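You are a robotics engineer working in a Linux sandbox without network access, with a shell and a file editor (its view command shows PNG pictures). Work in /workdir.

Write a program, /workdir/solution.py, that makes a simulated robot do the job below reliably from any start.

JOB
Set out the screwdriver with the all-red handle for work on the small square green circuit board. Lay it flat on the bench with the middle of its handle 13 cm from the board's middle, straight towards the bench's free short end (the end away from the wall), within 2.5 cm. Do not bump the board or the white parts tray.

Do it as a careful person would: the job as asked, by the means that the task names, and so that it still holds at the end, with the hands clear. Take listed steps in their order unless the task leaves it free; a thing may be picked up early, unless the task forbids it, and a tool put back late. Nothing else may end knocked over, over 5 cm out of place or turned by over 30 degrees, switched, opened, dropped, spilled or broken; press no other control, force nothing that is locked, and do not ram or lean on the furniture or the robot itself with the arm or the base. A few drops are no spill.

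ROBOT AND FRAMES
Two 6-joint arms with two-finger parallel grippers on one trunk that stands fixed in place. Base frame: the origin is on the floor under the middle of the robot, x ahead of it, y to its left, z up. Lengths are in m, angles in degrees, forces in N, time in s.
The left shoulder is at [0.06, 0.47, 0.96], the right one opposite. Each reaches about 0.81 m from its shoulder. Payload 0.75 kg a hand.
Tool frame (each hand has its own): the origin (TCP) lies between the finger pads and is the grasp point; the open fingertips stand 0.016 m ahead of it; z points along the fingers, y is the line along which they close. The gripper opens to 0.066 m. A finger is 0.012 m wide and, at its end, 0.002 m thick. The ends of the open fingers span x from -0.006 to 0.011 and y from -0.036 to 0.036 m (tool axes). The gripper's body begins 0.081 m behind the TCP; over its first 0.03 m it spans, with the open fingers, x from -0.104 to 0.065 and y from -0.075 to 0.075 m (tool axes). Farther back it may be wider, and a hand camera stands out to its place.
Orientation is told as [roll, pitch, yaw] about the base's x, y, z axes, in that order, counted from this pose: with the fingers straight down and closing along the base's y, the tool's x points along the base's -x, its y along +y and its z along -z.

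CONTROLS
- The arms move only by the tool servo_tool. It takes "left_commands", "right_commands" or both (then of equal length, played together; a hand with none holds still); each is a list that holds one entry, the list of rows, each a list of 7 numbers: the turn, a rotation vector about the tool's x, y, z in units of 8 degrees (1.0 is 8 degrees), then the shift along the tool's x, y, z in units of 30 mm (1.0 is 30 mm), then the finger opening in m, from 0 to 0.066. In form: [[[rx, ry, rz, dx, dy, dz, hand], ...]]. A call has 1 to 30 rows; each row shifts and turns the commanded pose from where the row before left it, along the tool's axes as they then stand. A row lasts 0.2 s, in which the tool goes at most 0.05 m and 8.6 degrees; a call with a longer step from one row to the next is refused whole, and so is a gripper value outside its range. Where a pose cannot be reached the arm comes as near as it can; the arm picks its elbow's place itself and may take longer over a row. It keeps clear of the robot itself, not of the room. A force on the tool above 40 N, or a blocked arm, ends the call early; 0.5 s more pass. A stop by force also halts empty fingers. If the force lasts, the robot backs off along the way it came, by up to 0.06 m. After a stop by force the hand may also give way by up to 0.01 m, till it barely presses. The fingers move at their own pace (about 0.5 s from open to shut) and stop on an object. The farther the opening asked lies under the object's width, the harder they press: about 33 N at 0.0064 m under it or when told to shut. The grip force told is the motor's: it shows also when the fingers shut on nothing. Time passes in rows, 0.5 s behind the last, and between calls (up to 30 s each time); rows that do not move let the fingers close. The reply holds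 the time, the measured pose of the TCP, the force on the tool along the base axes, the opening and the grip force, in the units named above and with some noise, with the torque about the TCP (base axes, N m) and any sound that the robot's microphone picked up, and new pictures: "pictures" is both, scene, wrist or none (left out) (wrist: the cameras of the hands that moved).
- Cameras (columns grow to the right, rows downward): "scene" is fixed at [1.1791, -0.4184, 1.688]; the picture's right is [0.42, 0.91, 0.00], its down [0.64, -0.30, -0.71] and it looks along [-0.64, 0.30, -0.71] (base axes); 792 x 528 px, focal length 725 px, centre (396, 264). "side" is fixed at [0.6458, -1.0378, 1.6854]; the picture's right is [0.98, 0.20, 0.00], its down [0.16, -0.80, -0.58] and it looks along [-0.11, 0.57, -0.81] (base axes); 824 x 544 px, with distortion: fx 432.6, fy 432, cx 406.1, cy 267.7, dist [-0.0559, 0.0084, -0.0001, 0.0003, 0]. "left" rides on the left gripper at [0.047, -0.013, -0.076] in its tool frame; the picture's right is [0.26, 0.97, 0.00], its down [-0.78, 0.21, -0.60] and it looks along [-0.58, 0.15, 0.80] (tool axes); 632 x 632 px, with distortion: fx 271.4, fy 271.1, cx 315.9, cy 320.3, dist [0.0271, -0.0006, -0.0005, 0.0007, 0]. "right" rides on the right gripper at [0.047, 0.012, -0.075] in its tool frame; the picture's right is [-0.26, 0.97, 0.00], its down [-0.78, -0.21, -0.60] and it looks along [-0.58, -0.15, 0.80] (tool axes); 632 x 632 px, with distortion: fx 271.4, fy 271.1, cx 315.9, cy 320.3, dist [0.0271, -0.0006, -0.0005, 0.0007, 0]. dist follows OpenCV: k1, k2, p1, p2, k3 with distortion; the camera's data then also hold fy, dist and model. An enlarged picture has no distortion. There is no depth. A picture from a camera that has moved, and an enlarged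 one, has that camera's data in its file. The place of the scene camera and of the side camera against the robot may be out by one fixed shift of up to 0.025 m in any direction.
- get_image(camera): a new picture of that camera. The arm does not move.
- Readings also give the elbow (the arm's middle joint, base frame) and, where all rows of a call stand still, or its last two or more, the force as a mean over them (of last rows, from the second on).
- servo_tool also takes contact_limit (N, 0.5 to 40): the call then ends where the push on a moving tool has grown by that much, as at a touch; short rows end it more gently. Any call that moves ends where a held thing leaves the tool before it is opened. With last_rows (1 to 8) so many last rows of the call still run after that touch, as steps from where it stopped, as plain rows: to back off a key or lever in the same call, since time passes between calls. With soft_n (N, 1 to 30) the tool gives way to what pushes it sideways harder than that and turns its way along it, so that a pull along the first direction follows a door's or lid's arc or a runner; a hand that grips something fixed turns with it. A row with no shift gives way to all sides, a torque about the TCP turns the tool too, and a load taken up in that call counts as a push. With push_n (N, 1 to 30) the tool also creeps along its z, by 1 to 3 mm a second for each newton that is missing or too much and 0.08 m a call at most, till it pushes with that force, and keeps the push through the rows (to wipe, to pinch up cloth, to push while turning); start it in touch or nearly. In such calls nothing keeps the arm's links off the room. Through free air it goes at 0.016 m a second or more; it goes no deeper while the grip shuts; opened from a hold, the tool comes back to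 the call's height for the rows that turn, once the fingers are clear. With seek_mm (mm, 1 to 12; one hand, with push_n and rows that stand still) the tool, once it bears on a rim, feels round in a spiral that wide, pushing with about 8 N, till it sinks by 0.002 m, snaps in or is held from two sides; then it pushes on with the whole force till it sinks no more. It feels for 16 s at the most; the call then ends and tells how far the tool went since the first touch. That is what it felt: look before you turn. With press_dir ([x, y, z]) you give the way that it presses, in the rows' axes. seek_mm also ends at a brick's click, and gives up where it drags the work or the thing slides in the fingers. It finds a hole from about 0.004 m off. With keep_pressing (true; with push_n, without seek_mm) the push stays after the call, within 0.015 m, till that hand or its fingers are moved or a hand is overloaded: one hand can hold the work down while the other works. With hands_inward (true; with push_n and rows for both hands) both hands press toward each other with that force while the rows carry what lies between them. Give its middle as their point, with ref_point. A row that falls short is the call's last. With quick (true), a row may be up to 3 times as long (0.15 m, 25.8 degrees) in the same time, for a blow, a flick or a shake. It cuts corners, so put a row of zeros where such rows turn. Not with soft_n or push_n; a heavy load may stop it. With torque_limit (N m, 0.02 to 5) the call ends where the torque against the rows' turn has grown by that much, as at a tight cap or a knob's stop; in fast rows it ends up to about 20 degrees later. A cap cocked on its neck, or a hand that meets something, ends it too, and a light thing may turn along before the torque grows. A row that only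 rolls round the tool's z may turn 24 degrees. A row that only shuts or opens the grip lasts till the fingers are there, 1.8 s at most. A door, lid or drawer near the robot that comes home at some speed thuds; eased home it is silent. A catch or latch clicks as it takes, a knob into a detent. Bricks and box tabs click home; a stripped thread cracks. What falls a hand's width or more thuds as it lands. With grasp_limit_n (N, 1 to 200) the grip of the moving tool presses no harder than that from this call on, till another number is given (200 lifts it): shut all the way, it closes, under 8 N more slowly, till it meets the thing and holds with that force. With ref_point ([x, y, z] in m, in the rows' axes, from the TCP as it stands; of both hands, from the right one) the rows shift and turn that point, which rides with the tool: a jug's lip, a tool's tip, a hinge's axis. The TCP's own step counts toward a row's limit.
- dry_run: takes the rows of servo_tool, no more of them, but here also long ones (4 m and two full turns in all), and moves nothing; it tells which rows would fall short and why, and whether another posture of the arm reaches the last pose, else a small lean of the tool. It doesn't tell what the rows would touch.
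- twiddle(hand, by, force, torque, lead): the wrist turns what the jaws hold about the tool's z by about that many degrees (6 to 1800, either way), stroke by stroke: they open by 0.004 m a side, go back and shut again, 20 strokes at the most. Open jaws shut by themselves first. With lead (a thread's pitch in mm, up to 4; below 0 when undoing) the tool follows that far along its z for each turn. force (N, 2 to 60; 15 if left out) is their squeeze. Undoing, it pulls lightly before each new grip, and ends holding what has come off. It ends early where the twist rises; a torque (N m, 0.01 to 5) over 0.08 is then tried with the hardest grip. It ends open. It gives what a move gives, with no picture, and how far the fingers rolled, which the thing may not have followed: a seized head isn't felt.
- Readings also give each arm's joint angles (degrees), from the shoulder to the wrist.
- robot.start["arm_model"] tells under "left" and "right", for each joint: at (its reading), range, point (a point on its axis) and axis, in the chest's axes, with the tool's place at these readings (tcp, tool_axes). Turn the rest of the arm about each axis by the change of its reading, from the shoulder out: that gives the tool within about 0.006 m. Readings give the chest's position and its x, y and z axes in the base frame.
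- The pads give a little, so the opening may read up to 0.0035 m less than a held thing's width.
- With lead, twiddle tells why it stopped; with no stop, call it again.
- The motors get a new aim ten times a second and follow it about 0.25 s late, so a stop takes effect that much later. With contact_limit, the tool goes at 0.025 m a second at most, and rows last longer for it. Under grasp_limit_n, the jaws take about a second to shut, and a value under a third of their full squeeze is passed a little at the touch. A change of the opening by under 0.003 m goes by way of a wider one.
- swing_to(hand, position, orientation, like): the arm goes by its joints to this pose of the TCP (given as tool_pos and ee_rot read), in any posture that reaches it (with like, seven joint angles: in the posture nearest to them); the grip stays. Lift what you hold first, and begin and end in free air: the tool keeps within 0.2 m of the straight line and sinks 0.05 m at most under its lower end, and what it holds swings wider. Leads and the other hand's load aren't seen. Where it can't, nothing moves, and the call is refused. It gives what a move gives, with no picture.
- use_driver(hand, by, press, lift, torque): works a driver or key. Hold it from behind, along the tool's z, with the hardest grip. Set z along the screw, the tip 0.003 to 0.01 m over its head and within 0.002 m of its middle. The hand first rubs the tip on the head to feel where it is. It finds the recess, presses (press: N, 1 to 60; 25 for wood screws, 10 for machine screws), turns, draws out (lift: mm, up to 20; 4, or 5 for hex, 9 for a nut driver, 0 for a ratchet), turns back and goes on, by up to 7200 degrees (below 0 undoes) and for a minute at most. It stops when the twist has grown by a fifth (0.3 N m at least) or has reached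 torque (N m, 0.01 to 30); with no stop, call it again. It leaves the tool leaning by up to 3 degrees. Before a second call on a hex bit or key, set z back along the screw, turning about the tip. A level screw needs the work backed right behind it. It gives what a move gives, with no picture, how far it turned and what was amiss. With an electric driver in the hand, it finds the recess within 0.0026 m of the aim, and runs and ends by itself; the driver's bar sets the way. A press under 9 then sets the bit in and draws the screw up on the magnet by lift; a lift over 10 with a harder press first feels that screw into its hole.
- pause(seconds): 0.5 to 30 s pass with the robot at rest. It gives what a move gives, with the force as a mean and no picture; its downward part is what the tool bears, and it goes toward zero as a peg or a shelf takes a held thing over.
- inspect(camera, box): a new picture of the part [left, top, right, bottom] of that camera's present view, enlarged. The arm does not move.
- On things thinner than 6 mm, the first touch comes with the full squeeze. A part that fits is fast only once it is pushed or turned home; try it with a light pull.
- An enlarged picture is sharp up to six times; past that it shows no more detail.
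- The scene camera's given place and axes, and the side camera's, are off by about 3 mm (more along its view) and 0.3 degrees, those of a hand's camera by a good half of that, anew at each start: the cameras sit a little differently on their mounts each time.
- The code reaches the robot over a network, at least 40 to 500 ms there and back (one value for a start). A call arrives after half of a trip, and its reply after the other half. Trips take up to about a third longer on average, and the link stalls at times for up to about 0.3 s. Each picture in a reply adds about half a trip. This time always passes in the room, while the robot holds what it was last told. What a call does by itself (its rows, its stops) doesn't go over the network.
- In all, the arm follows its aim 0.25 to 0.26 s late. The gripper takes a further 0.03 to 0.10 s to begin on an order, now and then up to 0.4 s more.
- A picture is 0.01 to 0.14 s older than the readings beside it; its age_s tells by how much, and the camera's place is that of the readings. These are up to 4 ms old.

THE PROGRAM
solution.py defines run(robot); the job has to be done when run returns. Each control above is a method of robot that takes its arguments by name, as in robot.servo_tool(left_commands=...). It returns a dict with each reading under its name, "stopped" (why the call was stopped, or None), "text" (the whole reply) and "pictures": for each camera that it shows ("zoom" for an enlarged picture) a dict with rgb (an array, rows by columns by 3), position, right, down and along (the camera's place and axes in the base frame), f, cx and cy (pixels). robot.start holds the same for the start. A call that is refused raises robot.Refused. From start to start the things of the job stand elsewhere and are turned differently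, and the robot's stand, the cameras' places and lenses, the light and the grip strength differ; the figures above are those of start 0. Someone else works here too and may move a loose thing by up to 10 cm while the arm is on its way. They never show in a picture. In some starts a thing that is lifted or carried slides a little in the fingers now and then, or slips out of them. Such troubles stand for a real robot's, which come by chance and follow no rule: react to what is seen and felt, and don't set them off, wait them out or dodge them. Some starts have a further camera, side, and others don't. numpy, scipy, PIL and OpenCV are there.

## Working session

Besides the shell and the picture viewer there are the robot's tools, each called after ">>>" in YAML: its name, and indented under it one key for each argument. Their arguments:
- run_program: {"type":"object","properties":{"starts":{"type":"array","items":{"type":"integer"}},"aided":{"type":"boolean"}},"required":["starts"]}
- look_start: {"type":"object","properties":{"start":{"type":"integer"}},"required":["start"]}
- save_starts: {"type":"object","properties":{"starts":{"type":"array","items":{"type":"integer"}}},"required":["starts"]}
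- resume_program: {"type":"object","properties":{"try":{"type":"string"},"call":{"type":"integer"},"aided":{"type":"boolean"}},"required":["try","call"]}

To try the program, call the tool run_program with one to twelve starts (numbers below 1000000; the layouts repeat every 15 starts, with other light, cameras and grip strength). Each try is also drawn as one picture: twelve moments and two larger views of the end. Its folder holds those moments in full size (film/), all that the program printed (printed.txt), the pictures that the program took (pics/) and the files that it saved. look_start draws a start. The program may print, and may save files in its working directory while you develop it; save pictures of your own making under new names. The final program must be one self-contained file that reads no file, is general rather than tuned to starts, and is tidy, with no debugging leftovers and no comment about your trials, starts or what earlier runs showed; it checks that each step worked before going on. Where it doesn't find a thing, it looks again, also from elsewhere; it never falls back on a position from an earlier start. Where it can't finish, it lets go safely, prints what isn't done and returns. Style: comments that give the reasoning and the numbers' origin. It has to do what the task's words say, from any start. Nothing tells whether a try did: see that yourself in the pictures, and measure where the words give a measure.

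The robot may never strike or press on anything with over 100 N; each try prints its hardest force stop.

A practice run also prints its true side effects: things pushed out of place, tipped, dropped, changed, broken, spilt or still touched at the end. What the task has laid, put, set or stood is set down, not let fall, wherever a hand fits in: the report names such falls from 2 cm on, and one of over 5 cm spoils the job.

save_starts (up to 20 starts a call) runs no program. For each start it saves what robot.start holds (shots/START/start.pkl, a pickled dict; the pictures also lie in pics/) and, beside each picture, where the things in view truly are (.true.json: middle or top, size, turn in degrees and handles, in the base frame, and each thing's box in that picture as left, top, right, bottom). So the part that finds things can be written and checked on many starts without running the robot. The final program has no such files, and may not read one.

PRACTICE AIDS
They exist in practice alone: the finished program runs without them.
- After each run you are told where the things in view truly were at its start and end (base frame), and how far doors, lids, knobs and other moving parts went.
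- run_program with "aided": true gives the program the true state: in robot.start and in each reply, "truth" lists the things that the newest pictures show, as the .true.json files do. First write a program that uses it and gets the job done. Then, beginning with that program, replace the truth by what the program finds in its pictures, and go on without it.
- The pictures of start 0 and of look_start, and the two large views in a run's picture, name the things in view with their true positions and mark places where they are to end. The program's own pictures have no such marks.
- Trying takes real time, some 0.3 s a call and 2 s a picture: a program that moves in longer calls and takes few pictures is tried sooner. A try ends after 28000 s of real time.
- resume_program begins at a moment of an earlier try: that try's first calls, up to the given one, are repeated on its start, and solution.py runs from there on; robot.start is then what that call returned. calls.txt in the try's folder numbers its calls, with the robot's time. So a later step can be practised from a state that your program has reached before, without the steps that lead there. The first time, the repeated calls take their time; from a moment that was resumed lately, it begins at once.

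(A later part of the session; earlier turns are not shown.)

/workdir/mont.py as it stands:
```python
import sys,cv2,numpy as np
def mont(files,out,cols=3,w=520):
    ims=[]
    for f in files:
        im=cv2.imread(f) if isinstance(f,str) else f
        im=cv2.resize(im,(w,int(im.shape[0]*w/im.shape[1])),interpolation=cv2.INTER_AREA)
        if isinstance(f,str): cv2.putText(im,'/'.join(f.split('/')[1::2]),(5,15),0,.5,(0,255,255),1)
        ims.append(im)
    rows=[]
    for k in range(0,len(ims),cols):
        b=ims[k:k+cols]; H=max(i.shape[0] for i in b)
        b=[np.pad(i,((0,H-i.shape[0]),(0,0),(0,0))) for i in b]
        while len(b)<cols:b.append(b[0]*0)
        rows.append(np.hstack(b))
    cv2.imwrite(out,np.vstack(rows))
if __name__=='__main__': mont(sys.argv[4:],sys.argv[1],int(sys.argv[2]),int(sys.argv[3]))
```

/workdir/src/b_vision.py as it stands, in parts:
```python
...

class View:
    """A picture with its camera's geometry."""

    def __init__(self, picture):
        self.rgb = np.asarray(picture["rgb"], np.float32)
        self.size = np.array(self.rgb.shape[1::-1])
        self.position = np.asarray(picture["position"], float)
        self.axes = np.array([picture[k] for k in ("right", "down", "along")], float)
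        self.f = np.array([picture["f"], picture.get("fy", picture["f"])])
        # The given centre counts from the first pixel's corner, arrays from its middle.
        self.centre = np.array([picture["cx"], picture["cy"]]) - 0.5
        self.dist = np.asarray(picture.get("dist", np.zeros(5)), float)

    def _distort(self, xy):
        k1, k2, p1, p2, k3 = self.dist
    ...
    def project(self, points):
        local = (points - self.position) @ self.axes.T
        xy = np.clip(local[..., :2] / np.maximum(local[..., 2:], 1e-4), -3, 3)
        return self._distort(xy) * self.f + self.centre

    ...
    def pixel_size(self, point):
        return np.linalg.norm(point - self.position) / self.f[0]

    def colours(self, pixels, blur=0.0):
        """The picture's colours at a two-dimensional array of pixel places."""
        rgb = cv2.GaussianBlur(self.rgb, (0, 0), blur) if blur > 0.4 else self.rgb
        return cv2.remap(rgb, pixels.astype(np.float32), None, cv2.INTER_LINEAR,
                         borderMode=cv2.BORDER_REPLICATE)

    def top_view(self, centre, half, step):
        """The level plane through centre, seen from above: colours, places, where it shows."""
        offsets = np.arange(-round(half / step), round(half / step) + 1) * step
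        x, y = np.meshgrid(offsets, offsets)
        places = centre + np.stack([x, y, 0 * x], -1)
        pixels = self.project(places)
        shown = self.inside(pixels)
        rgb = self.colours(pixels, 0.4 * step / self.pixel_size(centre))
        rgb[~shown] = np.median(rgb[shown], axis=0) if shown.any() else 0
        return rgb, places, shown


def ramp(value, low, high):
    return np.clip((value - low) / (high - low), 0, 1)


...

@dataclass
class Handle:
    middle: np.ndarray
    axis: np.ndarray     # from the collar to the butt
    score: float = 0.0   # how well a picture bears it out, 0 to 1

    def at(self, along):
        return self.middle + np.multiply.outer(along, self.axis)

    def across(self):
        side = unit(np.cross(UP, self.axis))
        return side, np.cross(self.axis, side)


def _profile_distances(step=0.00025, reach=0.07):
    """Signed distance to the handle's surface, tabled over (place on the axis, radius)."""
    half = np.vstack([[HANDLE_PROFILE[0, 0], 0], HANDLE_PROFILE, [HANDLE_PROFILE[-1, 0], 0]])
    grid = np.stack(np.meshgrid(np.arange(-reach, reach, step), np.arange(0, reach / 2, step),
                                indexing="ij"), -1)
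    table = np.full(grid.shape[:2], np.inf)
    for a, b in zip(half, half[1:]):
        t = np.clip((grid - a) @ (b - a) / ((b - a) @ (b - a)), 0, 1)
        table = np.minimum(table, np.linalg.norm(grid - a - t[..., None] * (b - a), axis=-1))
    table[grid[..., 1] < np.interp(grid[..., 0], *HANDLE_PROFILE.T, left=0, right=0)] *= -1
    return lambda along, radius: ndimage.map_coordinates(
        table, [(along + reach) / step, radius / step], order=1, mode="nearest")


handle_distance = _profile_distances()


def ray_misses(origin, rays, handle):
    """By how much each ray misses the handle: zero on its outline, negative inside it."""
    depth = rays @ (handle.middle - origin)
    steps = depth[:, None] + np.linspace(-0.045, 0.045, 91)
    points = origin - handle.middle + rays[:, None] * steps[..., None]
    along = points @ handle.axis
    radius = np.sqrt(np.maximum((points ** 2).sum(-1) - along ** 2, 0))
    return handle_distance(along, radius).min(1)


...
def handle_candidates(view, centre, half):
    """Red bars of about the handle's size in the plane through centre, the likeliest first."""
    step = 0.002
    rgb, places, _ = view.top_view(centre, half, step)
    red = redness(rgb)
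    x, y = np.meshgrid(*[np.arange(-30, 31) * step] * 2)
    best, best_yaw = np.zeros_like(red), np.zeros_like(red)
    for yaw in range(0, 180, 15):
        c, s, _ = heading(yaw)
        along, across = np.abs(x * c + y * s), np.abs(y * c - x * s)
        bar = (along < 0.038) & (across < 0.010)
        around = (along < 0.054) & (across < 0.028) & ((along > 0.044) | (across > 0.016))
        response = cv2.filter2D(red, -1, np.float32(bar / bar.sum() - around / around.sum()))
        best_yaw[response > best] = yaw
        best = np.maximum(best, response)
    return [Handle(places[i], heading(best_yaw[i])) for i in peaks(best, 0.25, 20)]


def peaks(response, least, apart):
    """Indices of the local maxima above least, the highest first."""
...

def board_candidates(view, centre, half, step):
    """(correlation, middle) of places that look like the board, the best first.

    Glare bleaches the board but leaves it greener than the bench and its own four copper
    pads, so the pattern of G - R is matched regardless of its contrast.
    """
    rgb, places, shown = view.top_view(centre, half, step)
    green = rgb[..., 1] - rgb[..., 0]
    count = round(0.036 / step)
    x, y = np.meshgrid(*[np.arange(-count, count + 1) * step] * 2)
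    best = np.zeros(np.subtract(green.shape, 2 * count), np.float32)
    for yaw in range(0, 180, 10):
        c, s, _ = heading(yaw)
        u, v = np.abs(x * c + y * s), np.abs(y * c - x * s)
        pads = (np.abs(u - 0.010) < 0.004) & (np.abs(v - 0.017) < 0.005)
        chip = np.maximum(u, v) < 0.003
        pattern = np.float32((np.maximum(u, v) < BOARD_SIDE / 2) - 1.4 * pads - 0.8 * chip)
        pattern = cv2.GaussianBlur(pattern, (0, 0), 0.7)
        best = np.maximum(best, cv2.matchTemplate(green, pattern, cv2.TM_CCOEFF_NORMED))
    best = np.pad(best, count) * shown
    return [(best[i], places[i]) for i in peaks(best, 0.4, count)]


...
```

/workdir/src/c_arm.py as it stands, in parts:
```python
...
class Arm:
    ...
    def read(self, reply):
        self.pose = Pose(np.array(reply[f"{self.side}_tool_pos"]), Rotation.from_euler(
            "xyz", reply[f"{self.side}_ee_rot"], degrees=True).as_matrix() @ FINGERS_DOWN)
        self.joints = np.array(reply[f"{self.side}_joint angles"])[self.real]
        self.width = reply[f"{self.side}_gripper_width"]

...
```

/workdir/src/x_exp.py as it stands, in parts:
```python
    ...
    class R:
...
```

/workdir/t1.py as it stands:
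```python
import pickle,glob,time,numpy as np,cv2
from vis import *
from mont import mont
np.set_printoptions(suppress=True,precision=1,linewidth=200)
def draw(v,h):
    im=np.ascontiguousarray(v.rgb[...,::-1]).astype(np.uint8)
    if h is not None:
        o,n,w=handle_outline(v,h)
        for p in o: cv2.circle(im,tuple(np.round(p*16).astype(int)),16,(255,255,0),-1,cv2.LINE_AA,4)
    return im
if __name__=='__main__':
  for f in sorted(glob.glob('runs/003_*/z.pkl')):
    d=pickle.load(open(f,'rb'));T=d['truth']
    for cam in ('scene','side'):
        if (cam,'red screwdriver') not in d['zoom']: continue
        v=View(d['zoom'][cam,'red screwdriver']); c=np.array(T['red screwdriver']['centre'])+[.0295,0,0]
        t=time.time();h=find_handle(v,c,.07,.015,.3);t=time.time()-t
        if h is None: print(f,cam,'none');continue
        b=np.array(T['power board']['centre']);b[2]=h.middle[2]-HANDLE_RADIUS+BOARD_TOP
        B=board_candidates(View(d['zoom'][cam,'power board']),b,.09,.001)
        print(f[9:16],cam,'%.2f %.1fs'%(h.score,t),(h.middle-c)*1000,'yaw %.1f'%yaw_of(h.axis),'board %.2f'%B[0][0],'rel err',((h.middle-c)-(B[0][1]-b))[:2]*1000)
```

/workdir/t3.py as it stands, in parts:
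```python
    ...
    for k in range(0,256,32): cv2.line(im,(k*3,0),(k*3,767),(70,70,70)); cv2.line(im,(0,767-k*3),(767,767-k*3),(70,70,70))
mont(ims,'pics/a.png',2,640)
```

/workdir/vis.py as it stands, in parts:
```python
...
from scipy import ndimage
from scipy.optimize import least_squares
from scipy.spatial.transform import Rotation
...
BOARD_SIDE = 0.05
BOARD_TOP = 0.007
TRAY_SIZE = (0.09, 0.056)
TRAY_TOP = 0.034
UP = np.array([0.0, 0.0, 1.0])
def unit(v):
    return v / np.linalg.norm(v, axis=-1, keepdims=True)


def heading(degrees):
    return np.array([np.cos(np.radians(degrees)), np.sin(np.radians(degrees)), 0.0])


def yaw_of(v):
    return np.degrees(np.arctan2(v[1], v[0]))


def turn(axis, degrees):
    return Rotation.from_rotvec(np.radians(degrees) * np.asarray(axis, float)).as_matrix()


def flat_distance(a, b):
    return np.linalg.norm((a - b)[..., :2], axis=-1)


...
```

```bash
cd /workdir; for s in 0 2 5; do head -11 runs/007_start$s/printed.txt | cut -c1-135; done; cat > t4.py <<'E'
from t1 import *
import sys
ims=[]
for run in sys.argv[1:]:
    L=pickle.load(open(f'runs/{run}/log.pkl','rb'))
    for k in (0,2,4,6,14,15):
        if k>=len(L): continue
        tag,p,pose,tr,f=L[k]; v=View(p); im=draw(v,Handle(*f) if f else None)[0:400,130:530].copy(); cv2.putText(im,run[4:]+' '+tag,(5,390),0,.7,(0,255,255),2); ims.append(im)
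mont(ims,'pics/a.png',6,300)
E
python3 t4.py 007_start0 007_start2 007_start5
```

```text
left 40 0 0.5738046874078726
hover err [-1.3 -1.1  0.7] [ 0.3  0.3 -0.2] q [ 47.2  41.2  64.4 -36.7  51.2  64.9] F [-16.0, 16.3, -0.2] w 0.066
   hover score 0.78 fit-true [ 8.5 -1.1  8.6] yaw -4.1 tilt 4.0 in tool [ 12.8   0.7 134.1] [0.586, 0.08, 0.792] -180.0 0
mid err [-1.4 -1.1  1.6] [ 0.1 -0.  -0.2] q [ 44.2  48.1  59.7 -35.5  45.3  59.6] F [-12.9, 11.8, 2.5] w 0.066
   mid score 0.88 fit-true [ 4.3 -3.8  5.3] yaw -4.2 tilt 3.8 in tool [18.3  0.9 81.3] [0.586, 0.08, 0.792] -180.0 0
near err [-0.6  0.7 -0.3] [-0.1  0.3  0.2] q [ 43.   54.8  54.4 -35.4  43.7  58.7] F [-18.6, 17.0, 3.9] w 0.044
   near score 0.88 fit-true [ 1.4 -7.3  4.3] yaw -4.2 tilt 3.2 in tool [ 9.1 -3.4 39.1] [0.586, 0.08, 0.792] -180.0 0
low err [1.  0.9 0.5] [-0.1  0.1  0. ] q [ 42.6  58.8  50.1 -35.3  43.7  58.3] F [-20.3, 18.0, 4.6] w 0.044
   low score 0.74 fit-true [ 0.8 -9.   3.7] yaw -4.1 tilt 3.1 in tool [ 5.1 -2.4 19.5] [0.586, 0.08, 0.792] -180.0 0
down err [1.1 0.1 0.1] [ 0.3 -0.5 -0.3] q [ 42.6  60.5  48.7 -36.1  43.   59.5] F [-20.7, 20.4, 3.9] w 0.044
   down score 0.66 fit-true [ 0.4 -9.5  3.7] yaw -4.0 tilt 3.3 in tool [ 2.6 -0.6 10.2] [0.586, 0.08, 0.792] -180.0 0
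left 45 -8 0.5714507837746822
hover err [ -2.3   3.2 -10.4] [-1.1  0.3  1. ] q [ 40.4  40.9  69.1 -40.4  37.5  68.6] F [-15.6, 14.4, 1.5] w 0.066
   hover score 0.93 fit-true [ 2.5 -1.7  0.5] yaw 1.3 tilt 0.3 in tool [ 28.    5.9 129.1] [0.638, 0.11, 0.792] -180.0 0
mid err [-1.7  1.6 -5.7] [-0.2  0.5  0.3] q [ 38.8  49.8  61.3 -40.3  35.8  69.4] F [-12.9, 11.8, 3.5] w 0.066
   mid score 0.90 fit-true [ 2.1 -1.   1.2] yaw 1.2 tilt -0.0 in tool [16.3  5.5 76.8] [0.638, 0.11, 0.792] -180.0 0
near err [0.9 1.1 0.4] [-0.3 -0.   0.1] q [ 37.4  56.5  53.7 -39.4  35.4  67.5] F [-19.2, 14.5, 4.3] w 0.0441
   near score 0.86 fit-true [ 1.5 -0.5  1.9] yaw 1.2 tilt -0.4 in tool [14.1  2.5 40.3] [0.638, 0.11, 0.792] -180.0 0
low err [ 0.9 -0.1  0.3] [ 0.3 -0.1 -0. ] q [ 36.7  60.1  50.  -38.4  34.4  66.4] F [-20.5, 15.9, 4.6] w 0.0441
   low score 0.81 fit-true [2.7 0.1 1.1] yaw 1.3 tilt 0.2 in tool [ 8.1  2.  22.6] [0.638, 0.11, 0.792] -180.0 0
down err [-0.5  0.5 -0.3] [-0.3  0.  -0. ] q [ 36.5  62.1  47.7 -38.6  35.2  66.3] F [-21.6, 17.9, 4.9] w 0.0441
   down score 0.75 fit-true [2.5 0.3 1.3] yaw 1.7 tilt -0.1 in tool [ 4.3 -0.4 13.1] [0.638, 0.11, 0.792] -180.0 0
right 45 0 0.5752102156676907
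hover err [0.1 1.2 0.1] [ 0.1 -0.2 -0.4] q [ 54.7  43.9  62.1 -45.7  54.1  75.5] F [-14.0, -21.3, 0.7] w 0.0662
   hover score 0.89 fit-true [-5.2  9.1 -4.7] yaw -0.3 tilt -0.4 in tool [ 45.1   8.5 130.4] [0.55, -0.032, 0.792] -180.0 0
mid err [-0.5 -0.7 -1. ] [ 0.4  0.2 -0.3] q [ 53.5  52.6  56.4 -46.7  51.8  77.3] F [-16.1, -20.9, 3.1] w 0.0662
   mid score 0.94 fit-true [-5.5  5.5 -3.4] yaw -0.7 tilt -1.5 in tool [18.1 -2.  76.6] [0.55, -0.032, 0.792] -180.0 0
near err [ 1.1 -1.5  1.7] [-0.1 -0.   0.2] q [ 51.4  57.7  52.3 -47.2  49.3  77.6] F [-18.2, -22.1, 4.7] w 0.044
   near score 0.88 fit-true [-4.   3.3 -3.3] yaw -0.9 tilt -1.6 in tool [11.9 -0.6 40.8] [0.55, -0.032, 0.792] -180.0 0
low err [-0.   1.   0.5] [-0.4 -0.   0. ] q [ 50.6  61.5  48.5 -47.   48.7  76.8] F [-10.2, -11.2, 4.4] w 0.044
   low score 0.65 fit-true [-3.4  2.2 -3.3] yaw -0.7 tilt -1.5 in tool [ 5.2 -2.2 20.2] [0.55, -0.032, 0.792] -180.0 0
down err [ 0.4 -0.2 -1.1] [-0.1 -0.   0.1] q [ 50.1  63.1  47.3 -47.1  48.3  76.6] F [-7.1, -8.2, 4.1] w 0.044
   down score 0.48 fit-true [-3.5  1.  -5.4] yaw -1.6 tilt -5.6 in tool [ 3.6 -1.  11.4] [0.55, -0.032, 0.792] -180.0 0
```

View /workdir/pics/a.png

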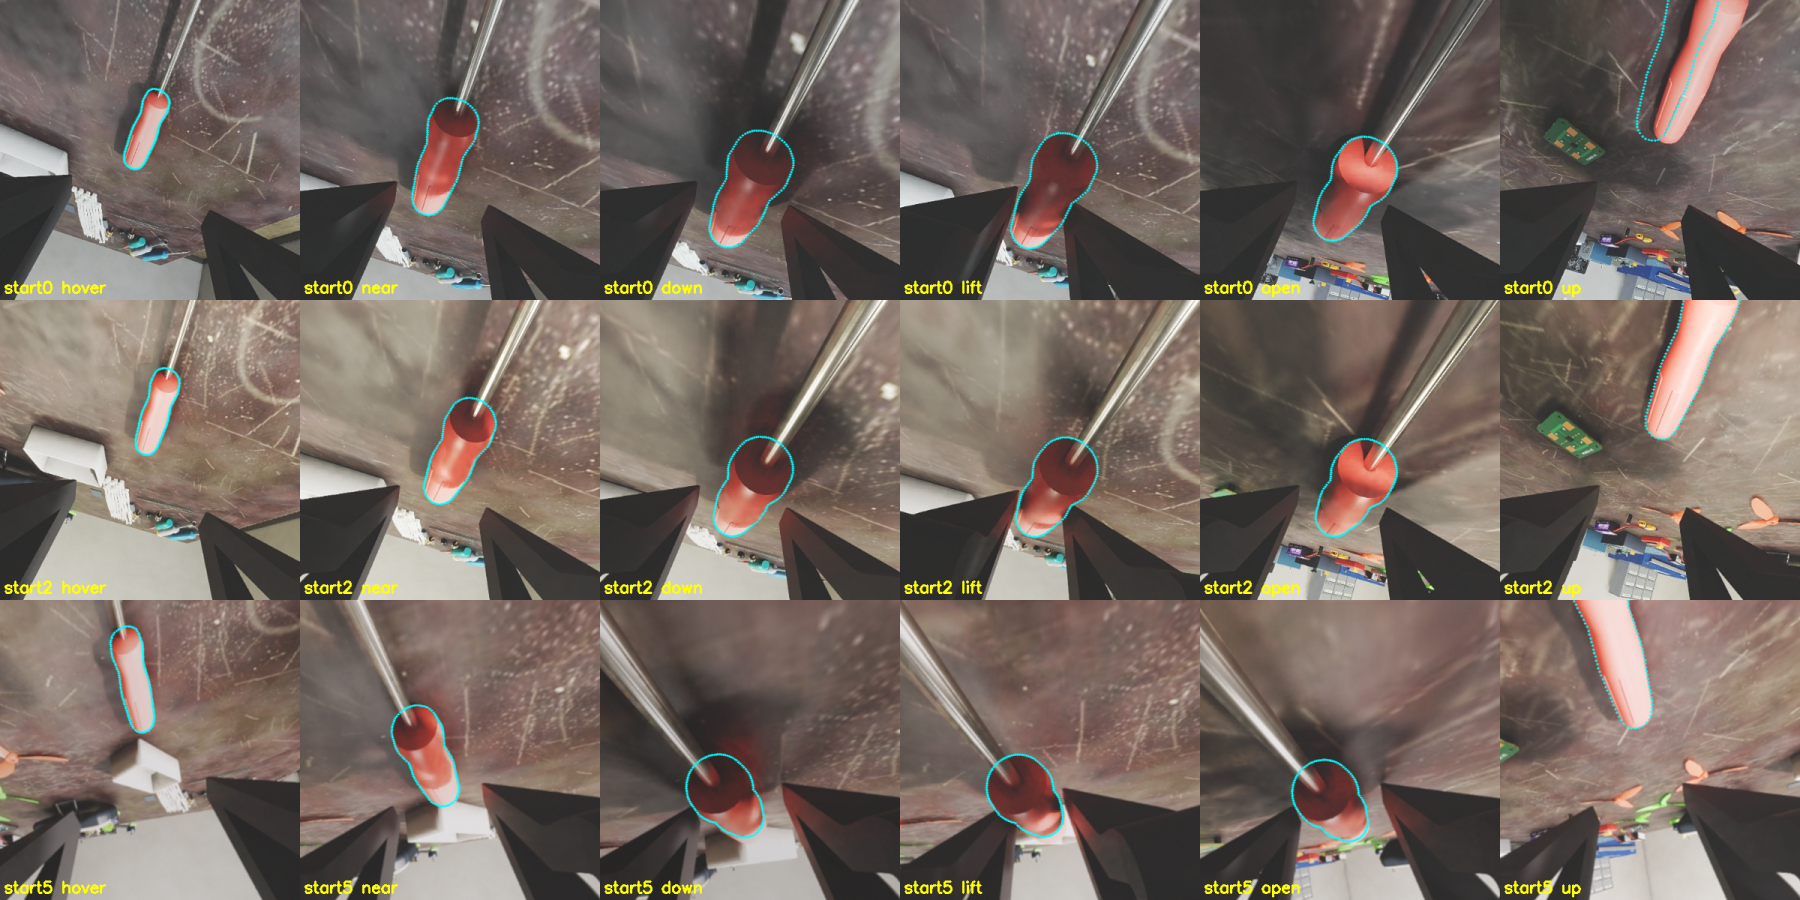

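```bash
cd /workdir; python3 - <<'E'
s=open('/workdir/src/b_vision.py').read()
s=s.replace('''        self.dist = np.asarray(picture.get("dist", np.zeros(5)), float)
''','''        self.dist = np.asarray(picture.get("dist", np.zeros(5)), float)
        self._blurred = {0.0: self.rgb}
''').replace('''        rgb = cv2.GaussianBlur(self.rgb, (0, 0), blur) if blur > 0.4 else self.rgb
        return cv2.remap(rgb, pixels''','''        blur = round(blur, 1) if blur > 0.4 else 0.0
        if blur not in self._blurred:
            self._blurred[blur] = cv2.GaussianBlur(self.rgb, (0, 0), blur)
        return cv2.remap(self._blurred[blur], pixels''').replace('''None, cv2.INTER_LINEAR,
                         borderMode''','''None,
                         cv2.INTER_LINEAR, borderMode''').replace('''        offsets = np.arange(-round(half / step), round(half / step) + 1) * step
        x, y = np.meshgrid(offsets, offsets)
''','''        x, y = grid(half, step)
''').replace('''class View:''','''def grid(half, step, yaw=0.0):
    """The coordinates of a square grid's points, along and across the direction yaw."""
    offsets = np.arange(-round(half / step), round(half / step) + 1) * step
    x, y = np.meshgrid(offsets, offsets)
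    c, s, _ = heading(yaw)
    return x * c + y * s, y * c - x * s


class View:''').replace('''    x, y = np.meshgrid(*[np.arange(-30, 31) * step] * 2)
''','').replace('''        c, s, _ = heading(yaw)
        along, across = np.abs(x * c + y * s), np.abs(y * c - x * s)
''','''        along, across = np.abs(grid(0.056, step, yaw))
''').replace('    grid = np.stack(np.meshgrid(np.arange(-reach','    cells = np.stack(np.meshgrid(np.arange(-reach').replace('''                                indexing="ij"), -1)
    table = np.full(grid.shape[:2], np.inf)''','''                                 indexing="ij"), -1)
    table = np.full(cells.shape[:2], np.inf)''').replace('(grid - a','(cells - a').replace('grid[..., ','cells[..., ')
a=s.index('def board_candidates')
s=s[:a]+'''@dataclass
class Box:
    """An upright box on the bench that must not be touched."""
    middle: np.ndarray  # of its foot, on the bench's surface
    yaw: float
    size: tuple
    top: float
    score: float = 0.0

    def gap(self, points):
        """Level distance of points from its footprint."""
        local = np.abs((points - self.middle) @ turn(UP, self.yaw))[..., :2]
        return np.linalg.norm(np.maximum(local - np.divide(self.size, 2), 0), axis=-1)

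    def distance(self, points):
        return np.hypot(self.gap(points), np.maximum(points[..., 2] - self.middle[2] - self.top, 0))


def board_pattern(step, yaw=0.0):
    """G - R over the board and the bench around it: green, but for four pads and a chip.

    Glare bleaches the board but leaves it greener than the bench and than its copper
    pads, so this pattern is matched by correlation, whatever its contrast.
    """
    u, v = np.abs(grid(0.036, step / 3, yaw))
    pads = (np.abs(u - 0.010) < 0.004) & (np.abs(v - 0.017) < 0.005)
    pattern = (np.maximum(u, v) < BOARD_SIDE / 2) - 1.4 * pads - 0.8 * (np.maximum(u, v) < 0.003)
    return cv2.GaussianBlur(np.float32(pattern), (0, 0), 2.0)[::3, ::3]


def board_candidates(view, centre, half, step):
    """Places within half of centre (on the bench) that look like the board, the best first."""
    rgb, places, shown = view.top_view(centre + BOARD_TOP * UP, half, step)
    green = rgb[..., 1] - rgb[..., 0]
    yaws = np.arange(0, 180, 10)
    responses = np.array([cv2.matchTemplate(green, board_pattern(step, yaw), cv2.TM_CCOEFF_NORMED)
                          for yaw in yaws])
    border = (len(green) - responses.shape[1]) // 2
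    best = np.pad(responses.max(0), border) * shown
    best_yaw = np.pad(yaws[responses.argmax(0)], border)
    return [Box(places[i] - BOARD_TOP * UP, best_yaw[i], (BOARD_SIDE,) * 2, BOARD_TOP, best[i])
            for i in peaks(best, 0.4, border)]


def find_board(view, centre, half):
    """The board near centre, or None. Its apparent size gives its distance and so its height."""
    step = 0.001
    guesses = board_candidates(view, centre, half, step)
    if not guesses:
        return None
    guess = guesses[0]
    pattern = unit((board_pattern(step) - board_pattern(step).mean()).ravel())
    plate = np.stack([*grid(0.036, step), np.full(board_pattern(step).shape, BOARD_TOP)], -1)
    blur = 0.4 * step / view.pixel_size(centre)

    def placed(x):  # two shifts in mm, a turn in degrees, and the distance in per cent
        middle = guess.middle + [x[0] / 1000, x[1] / 1000, 0]
        return replace(guess, middle=middle + (middle - view.position) * x[3] / 100,
                       yaw=guess.yaw + x[2])

    def mismatch(x):
        board = placed(x)
        rgb = view.colours(view.project(board.middle + plate @ turn(UP, board.yaw).T), blur)
        green = (rgb[..., 1] - rgb[..., 0]).ravel()
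        return -pattern @ unit(green - green.mean() + 1e-9) + 1e-4 * x[3] ** 2

    best = minimize(mismatch, np.zeros(4), method="Nelder-Mead", options={
        "initial_simplex": np.vstack([np.zeros(4), np.diag([1, 1, 3, 2])]), "xatol": 0.03})
    return replace(placed(best.x), score=-best.fun) if -best.fun > 0.72 else None


def tray_candidates(view, centre, half, step):
    """Places where all four sides of the tray's rim show as pale, straight edges."""
    rgb, places, shown = view.top_view(centre + TRAY_TOP * UP, half, step)
    grey = cv2.GaussianBlur(rgb.min(-1), (0, 0), 0.7)
    gx, gy = (cv2.Sobel(grey, -1, *order) / 8 for order in ((1, 0), (0, 1)))
    pale = ramp(cv2.dilate(grey, np.ones((3, 3))), 70, 120) * shown
    best, best_yaw = np.zeros_like(grey), np.zeros_like(grey)
    for yaw in range(0, 180, 5):
        sides = []
        for angle, (length, width) in ((yaw, TRAY_SIZE), (yaw + 90, TRAY_SIZE[::-1])):
            c, s, _ = heading(angle)
            edge = ramp(np.abs(gy * c - gx * s) - 2 * np.abs(gx * c + gy * s), 0, 6)
            edge = np.float32(cv2.dilate(edge, np.ones((3, 3))) * pale)
            along, across = grid(0.056, step, angle)
            for offset in (width / 2 - 0.001, 0.001 - width / 2):  # the wall is 2 mm thick
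                line = (np.abs(along) < length / 2 - 0.004) * ramp(np.abs(across - offset), step, 0)
                sides.append(cv2.filter2D(edge, -1, np.float32(line / line.sum())))
        response = (np.min(sides, 0) + np.mean(sides, 0)) / 2
        best_yaw[response > best] = yaw
        best = np.maximum(best, response)
    return [Box(places[i] - TRAY_TOP * UP, best_yaw[i], TRAY_SIZE, TRAY_TOP, best[i])
            for i in peaks(best, 0.4, round(0.03 / step))]


@dataclass
class Bench:
    inward: np.ndarray    # from the long edge at the robot across the bench
    free_way: np.ndarray  # along that edge, to the free short end
    corner: np.ndarray    # where the two meet

    def margin(self, points):
        """How far points lie inside those two edges."""
        return np.minimum((points - self.corner) @ self.inward, (self.corner - points) @ self.free_way)


def find_bench(view, point):
    """The bench's near edge and free end, seen from a point on its top, or None.

    Both are straight lines beyond which the yellowish floor shows. At the other end the
    bench meets the wall, so no such line is found there.
    """
    step = 0.004
    rgb, _, shown = view.top_view(point, 1.2, step)
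    yellow = (rgb[..., 1] - rgb[..., 2]) / (rgb[..., 1] + 20)
    offsets = grid(1.2, step)[0][0]

    def floor_begins(yaw):
        """At each offset along yaw (columns) and across it (rows): floor beyond, none before?"""
        spin = cv2.getRotationMatrix2D((len(offsets) // 2,) * 2, yaw, 1)
        image, seen = (cv2.warpAffine(np.float32(a), spin, a.shape) for a in (yellow, shown))
        rise = ramp(np.roll(image, -2, 1) - np.roll(image, 2, 1), 0, 0.1)
        rise -= ramp(np.roll(image, 2, 1) - np.roll(image, -2, 1), 0, 0.1)
        return rise * (cv2.erode(seen, np.ones((7, 7))) > 0.99)

    def best_line(yaw, beyond, across):
        """(length seen, offset) of the best such line within the given stretches."""
        rows = (offsets >= min(across)) & (offsets <= max(across))
        length = floor_begins(yaw)[rows].sum(0) * step
        length *= (offsets >= min(beyond)) & (offsets <= max(beyond))
        return length.max(), offsets[length.argmax()]

    def near_edge(yaw):  # it lies between the point and the robot's plate, which ends at x = 0.2
        return best_line(yaw, (0.02, point[0] - 0.22), (-0.7, 0.7))

    yaw = max(np.arange(150, 211, 2.0), key=near_edge)
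    yaw = max(yaw + np.arange(-1.5, 1.6, 0.25), key=near_edge)
    length, depth = near_edge(yaw)
    ends = [(*best_line(yaw + 90 * way, (0.1, 1.15), (-way * depth, way * (0.6 - depth))), way)
            for way in (1, -1)]
    end_length, distance, way = max(ends)
    if length < 0.2 or end_length < 0.1 or end_length < 1.5 * min(ends)[0]:
        return None
    free_way = heading(yaw + 90 * way)
    return Bench(-heading(yaw), free_way, point + depth * heading(yaw) + distance * free_way)


'''
open('/workdir/src/b_vision.py','w').write(s)
E
sed -i 's/from scipy.optimize import least_squares/from scipy.optimize import least_squares, minimize/' src/a_head.py
cat src/a_head.py src/b_vision.py > vis.py
cat > t5.py <<'E'
from t1 import *
import json,sys
from multiprocessing import Pool
cv2.setNumThreads(1)
def one(i):
    s=pickle.load(open(f'shots/{i}/start.pkl','rb')); out=[]
    T={}
    for cam in s['pictures']: T.update({t['name']:t for t in json.load(open(f'shots/{i}/pics/000_{cam}.true.json'))['things']})
    c=np.array(T['red screwdriver']['centre'])+[.0295,0,0]; b=np.array(T['power board']['centre']); tr=np.array(T['white parts tray']['centre'])
    e=T['bare bench edge']['top']; corner=np.array([e[0]-.125,e[1]+.58,0])
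    for cam in ('scene','side'):
        v=View(s['pictures'][cam]); C=np.array([.55,0,.78]); t0=time.time()
        H=handle_candidates(v,C+[0,0,.012],.6); B=board_candidates(v,C,.6,.002); R=tray_candidates(v,(c+b)/2*[1,1,0]+[.05,0,.78],.36,.002)
        def rank(L,t): 
            k=[j for j,x in enumerate(L) if flat_distance(x.middle,t)<.055]; return k[0] if k else -1
        rb,rt=rank(B,b),rank(R,tr)
        bb=B[rb].middle if rb>=0 else b*[1,1,0]+[0,0,.78]
        be=find_bench(v,bb)
        out.append(dict(i=i,cam=cam,h=rank(H,c),b=rb,bs=B[rb].score if rb>=0 else 0,bo=max([x.score for j,x in enumerate(B) if j!=rb],default=0),t=rt,ts=R[rt].score if rt>=0 else 0,to=max([x.score for j,x in enumerate(R) if j!=rt],default=0),
          be=None if be is None else (round(yaw_of(be.free_way)-90,2),((be.corner-bb)-(corner-b))[:2]*1000),dt=time.time()-t0))
    return out
if __name__=='__main__':
    A=[x for o in Pool(2).map(one,range(60)) for x in o]
    for x in A:
        if x['h']!=0 or x['b']!=0 or x['t']!=0 or x['be'] is None or abs(x['be'][0])>1 or x['bs']<.6: print({k:(round(float(v),2) if isinstance(v,(float,np.floating)) else v) for k,v in x.items()})
    for k in ('bs','bo','ts','to','dt'): print(k,np.round(np.percentile([x[k] for x in A],[0,10,50,90,100])*100))
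    print(np.percentile([x['be'][1] for x in A if x['be']],[0,10,50,90,100],axis=0).T)
E
OMP_NUM_THREADS=1 python3 t5.py
```

```text
{'i': 0, 'cam': 'side', 'h': 0, 'b': 1, 'bs': 0.62, 'bo': 0.71, 't': 0, 'ts': 1.0, 'to': 0.79, 'be': (np.float64(0.0), array([ 0., 39.])), 'dt': 2.97}
{'i': 2, 'cam': 'scene', 'h': 1, 'b': 0, 'bs': 0.89, 'bo': 0.74, 't': 0, 'ts': 0.93, 'to': 0.82, 'be': (np.float64(-0.25), array([-1.5, 58.5])), 'dt': 2.97}
{'i': 3, 'cam': 'scene', 'h': 1, 'b': 0, 'bs': 0.86, 'bo': 0.61, 't': 0, 'ts': 1.0, 'to': 0.71, 'be': (np.float64(-179.25), array([   13. , -1205.9])), 'dt': 3.01}
{'i': 4, 'cam': 'scene', 'h': 0, 'b': 0, 'bs': 0.95, 'bo': 0.61, 't': 0, 'ts': 1.0, 'to': 0.74, 'be': None, 'dt': 2.93}
{'i': 5, 'cam': 'scene', 'h': 1, 'b': 0, 'bs': 0.89, 'bo': 0.66, 't': 0, 'ts': 1.0, 'to': 0.93, 'be': (np.float64(0.0), array([ 2., 61.])), 'dt': 2.92}
{'i': 5, 'cam': 'side', 'h': 2, 'b': 0, 'bs': 0.89, 'bo': 0.6, 't': 0, 'ts': 0.92, 'to': 0.74, 'be': None, 'dt': 3.03}
{'i': 6, 'cam': 'side', 'h': 1, 'b': 0, 'bs': 0.9, 'bo': 0.73, 't': 0, 'ts': 0.99, 'to': 0.74, 'be': (np.float64(0.0), array([-3., 56.])), 'dt': 2.92}
{'i': 7, 'cam': 'scene', 'h': -1, 'b': 0, 'bs': 0.85, 'bo': 0.61, 't': 0, 'ts': 0.99, 'to': 0.71, 'be': None, 'dt': 2.94}
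{'i': 8, 'cam': 'scene', 'h': 0, 'b': 0, 'bs': 0.93, 'bo': 0.59, 't': 0, 'ts': 1.0, 'to': 0.73, 'be': None, 'dt': 3.14}
{'i': 10, 'cam': 'side', 'h': 0, 'b': 0, 'bs': 0.92, 'bo': 0.57, 't': 0, 'ts': 1.0, 'to': 0.73, 'be': None, 'dt': 3.05}
{'i': 11, 'cam': 'scene', 'h': 0, 'b': 0, 'bs': 0.93, 'bo': 0.63, 't': 0, 'ts': 1.0, 'to': 0.67, 'be': (np.float64(-3.0), array([-22.9,  64.6])), 'dt': 3.05}
{'i': 11, 'cam': 'side', 'h': 0, 'b': 1, 'bs': 0.65, 'bo': 0.73, 't': 0, 'ts': 0.98, 'to': 0.79, 'be': (np.float64(0.0), array([ 4., 37.])), 'dt': 2.97}
{'i': 13, 'cam': 'scene', 'h': 0, 'b': 0, 'bs': 0.87, 'bo': 0.64, 't': 0, 'ts': 1.0, 'to': 0.75, 'be': None, 'dt': 2.93}
{'i': 14, 'cam': 'scene', 'h': 2, 'b': 0, 'bs': 0.81, 'bo': 0.76, 't': 1, 'ts': 0.98, 'to': 0.99, 'be': (np.float64(0.5), array([-5.3, 57.2])), 'dt': 2.97}
{'i': 20, 'cam': 'side', 'h': 1, 'b': 0, 'bs': 0.87, 'bo': 0.61, 't': 0, 'ts': 1.0, 'to': 0.98, 'be': (np.float64(0.0), array([ 2., 49.])), 'dt': 3.24}
{'i': 21, 'cam': 'scene', 'h': 0, 'b': 0, 'bs': 0.84, 'bo': 0.61, 't': 0, 'ts': 1.0, 'to': 0.87, 'be': (np.float64(-180.0), array([    1., -1204.])), 'dt': 3.24}
{'i': 21, 'cam': 'side', 'h': 0, 'b': 0, 'bs': 0.87, 'bo': 0.72, 't': 1, 'ts': 0.95, 'to': 0.99, 'be': (np.float64(0.5), array([-8.4, 98.9])), 'dt': 3.06}
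{'i': 22, 'cam': 'side', 'h': 0, 'b': 0, 'bs': 0.92, 'bo': 0.61, 't': 0, 'ts': 1.0, 'to': 0.6, 'be': (np.float64(-4.25), array([ 26. , 195.6])), 'dt': 3.03}
{'i': 23, 'cam': 'side', 'h': 1, 'b': 0, 'bs': 0.94, 'bo': 0.62, 't': 0, 'ts': 1.0, 'to': 0.69, 'be': (np.float64(0.0), array([-1., 46.])), 'dt': 3.03}
{'i': 31, 'cam': 'side', 'h': 0, 'b': 0, 'bs': 0.95, 'bo': 0.63, 't': 0, 'ts': 1.0, 'to': 0.98, 'be': (np.float64(-180.25), array([   0.4, -463.6])), 'dt': 2.99}
{'i': 35, 'cam': 'scene', 'h': 0, 'b': 0, 'bs': 0.83, 'bo': 0.64, 't': 0, 'ts': 1.0, 'to': 0.94, 'be': (np.float64(-181.0), array([  -21.9, -1204.8])), 'dt': 3.08}
{'i': 37, 'cam': 'side', 'h': 0, 'b': 0, 'bs': 0.92, 'bo': 0.61, 't': 0, 'ts': 1.0, 'to': 0.7, 'be': None, 'dt': 2.93}
{'i': 42, 'cam': 'side', 'h': 0, 'b': 0, 'bs': 0.94, 'bo': 0.6, 't': 0, 'ts': 1.0, 'to': 0.74, 'be': (np.float64(6.25), array([-62.4,  33.2])), 'dt': 2.94}
{'i': 45, 'cam': 'scene', 'h': 0, 'b': 0, 'bs': 0.82, 'bo': 0.76, 't': 1, 'ts': 0.98, 'to': 1.0, 'be': (np.float64(0.0), array([ 0., 47.])), 'dt': 2.96}
{'i': 45, 'cam': 'side', 'h': 1, 'b': 0, 'bs': 0.9, 'bo': 0.66, 't': 0, 'ts': 1.0, 'to': 0.88, 'be': (np.float64(0.0), array([ 4., 55.])), 'dt': 2.97}
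{'i': 48, 'cam': 'scene', 'h': 0, 'b': 0, 'bs': 0.9, 'bo': 0.68, 't': 0, 'ts': 1.0, 'to': 0.88, 'be': None, 'dt': 2.99}
{'i': 49, 'cam': 'side', 'h': 2, 'b': 0, 'bs': 0.92, 'bo': 0.62, 't': 0, 'ts': 1.0, 'to': 0.65, 'be': (np.float64(-183.0), array([ -82.3, -514.5])), 'dt': 3.09}
{'i': 50, 'cam': 'side', 'h': -1, 'b': 0, 'bs': 0.87, 'bo': 0.69, 't': 1, 'ts': 1.0, 'to': 1.0, 'be': (np.float64(-8.5), array([144.3, 139.2])), 'dt': 2.97}
{'i': 52, 'cam': 'side', 'h': 1, 'b': 0, 'bs': 0.86, 'bo': 0.61, 't': 0, 'ts': 1.0, 'to': 0.75, 'be': None, 'dt': 2.95}
{'i': 53, 'cam': 'scene', 'h': 0, 'b': 1, 'bs': 0.61, 'bo': 0.65, 't': 0, 'ts': 1.0, 'to': 0.84, 'be': (np.float64(0.5), array([-0.6, 40.8])), 'dt': 2.94}
{'i': 57, 'cam': 'side', 'h': 0, 'b': 0, 'bs': 0.94, 'bo': 0.7, 't': 0, 'ts': 1.0, 'to': 0.64, 'be': (np.float64(-2.0), array([ 0.5, 58.5])), 'dt': 2.98}
{'i': 58, 'cam': 'side', 'h': 1, 'b': 0, 'bs': 0.87, 'bo': 0.75, 't': 0, 'ts': 0.93, 'to': 0.72, 'be': (np.float64(-0.25), array([-4.2, 51.7])), 'dt': 2.91}
{'i': 59, 'cam': 'side', 'h': 0, 'b': 0, 'bs': 0.93, 'bo': 0.64, 't': 0, 'ts': 1.0, 'to': 0.9, 'be': None, 'dt': 2.91}
bs [61. 85. 90. 93. 95.]
bo [57. 60. 65. 72. 76.]
ts [ 69.  98. 100. 100. 100.]
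to [ 42.  64.  72.  92. 100.]
dt [287. 293. 299. 314. 334.]
[[  -82.3    -5.3     2.      7.4   144.3]
 [-1205.9    38.8    47.     60.    195.6]]
```

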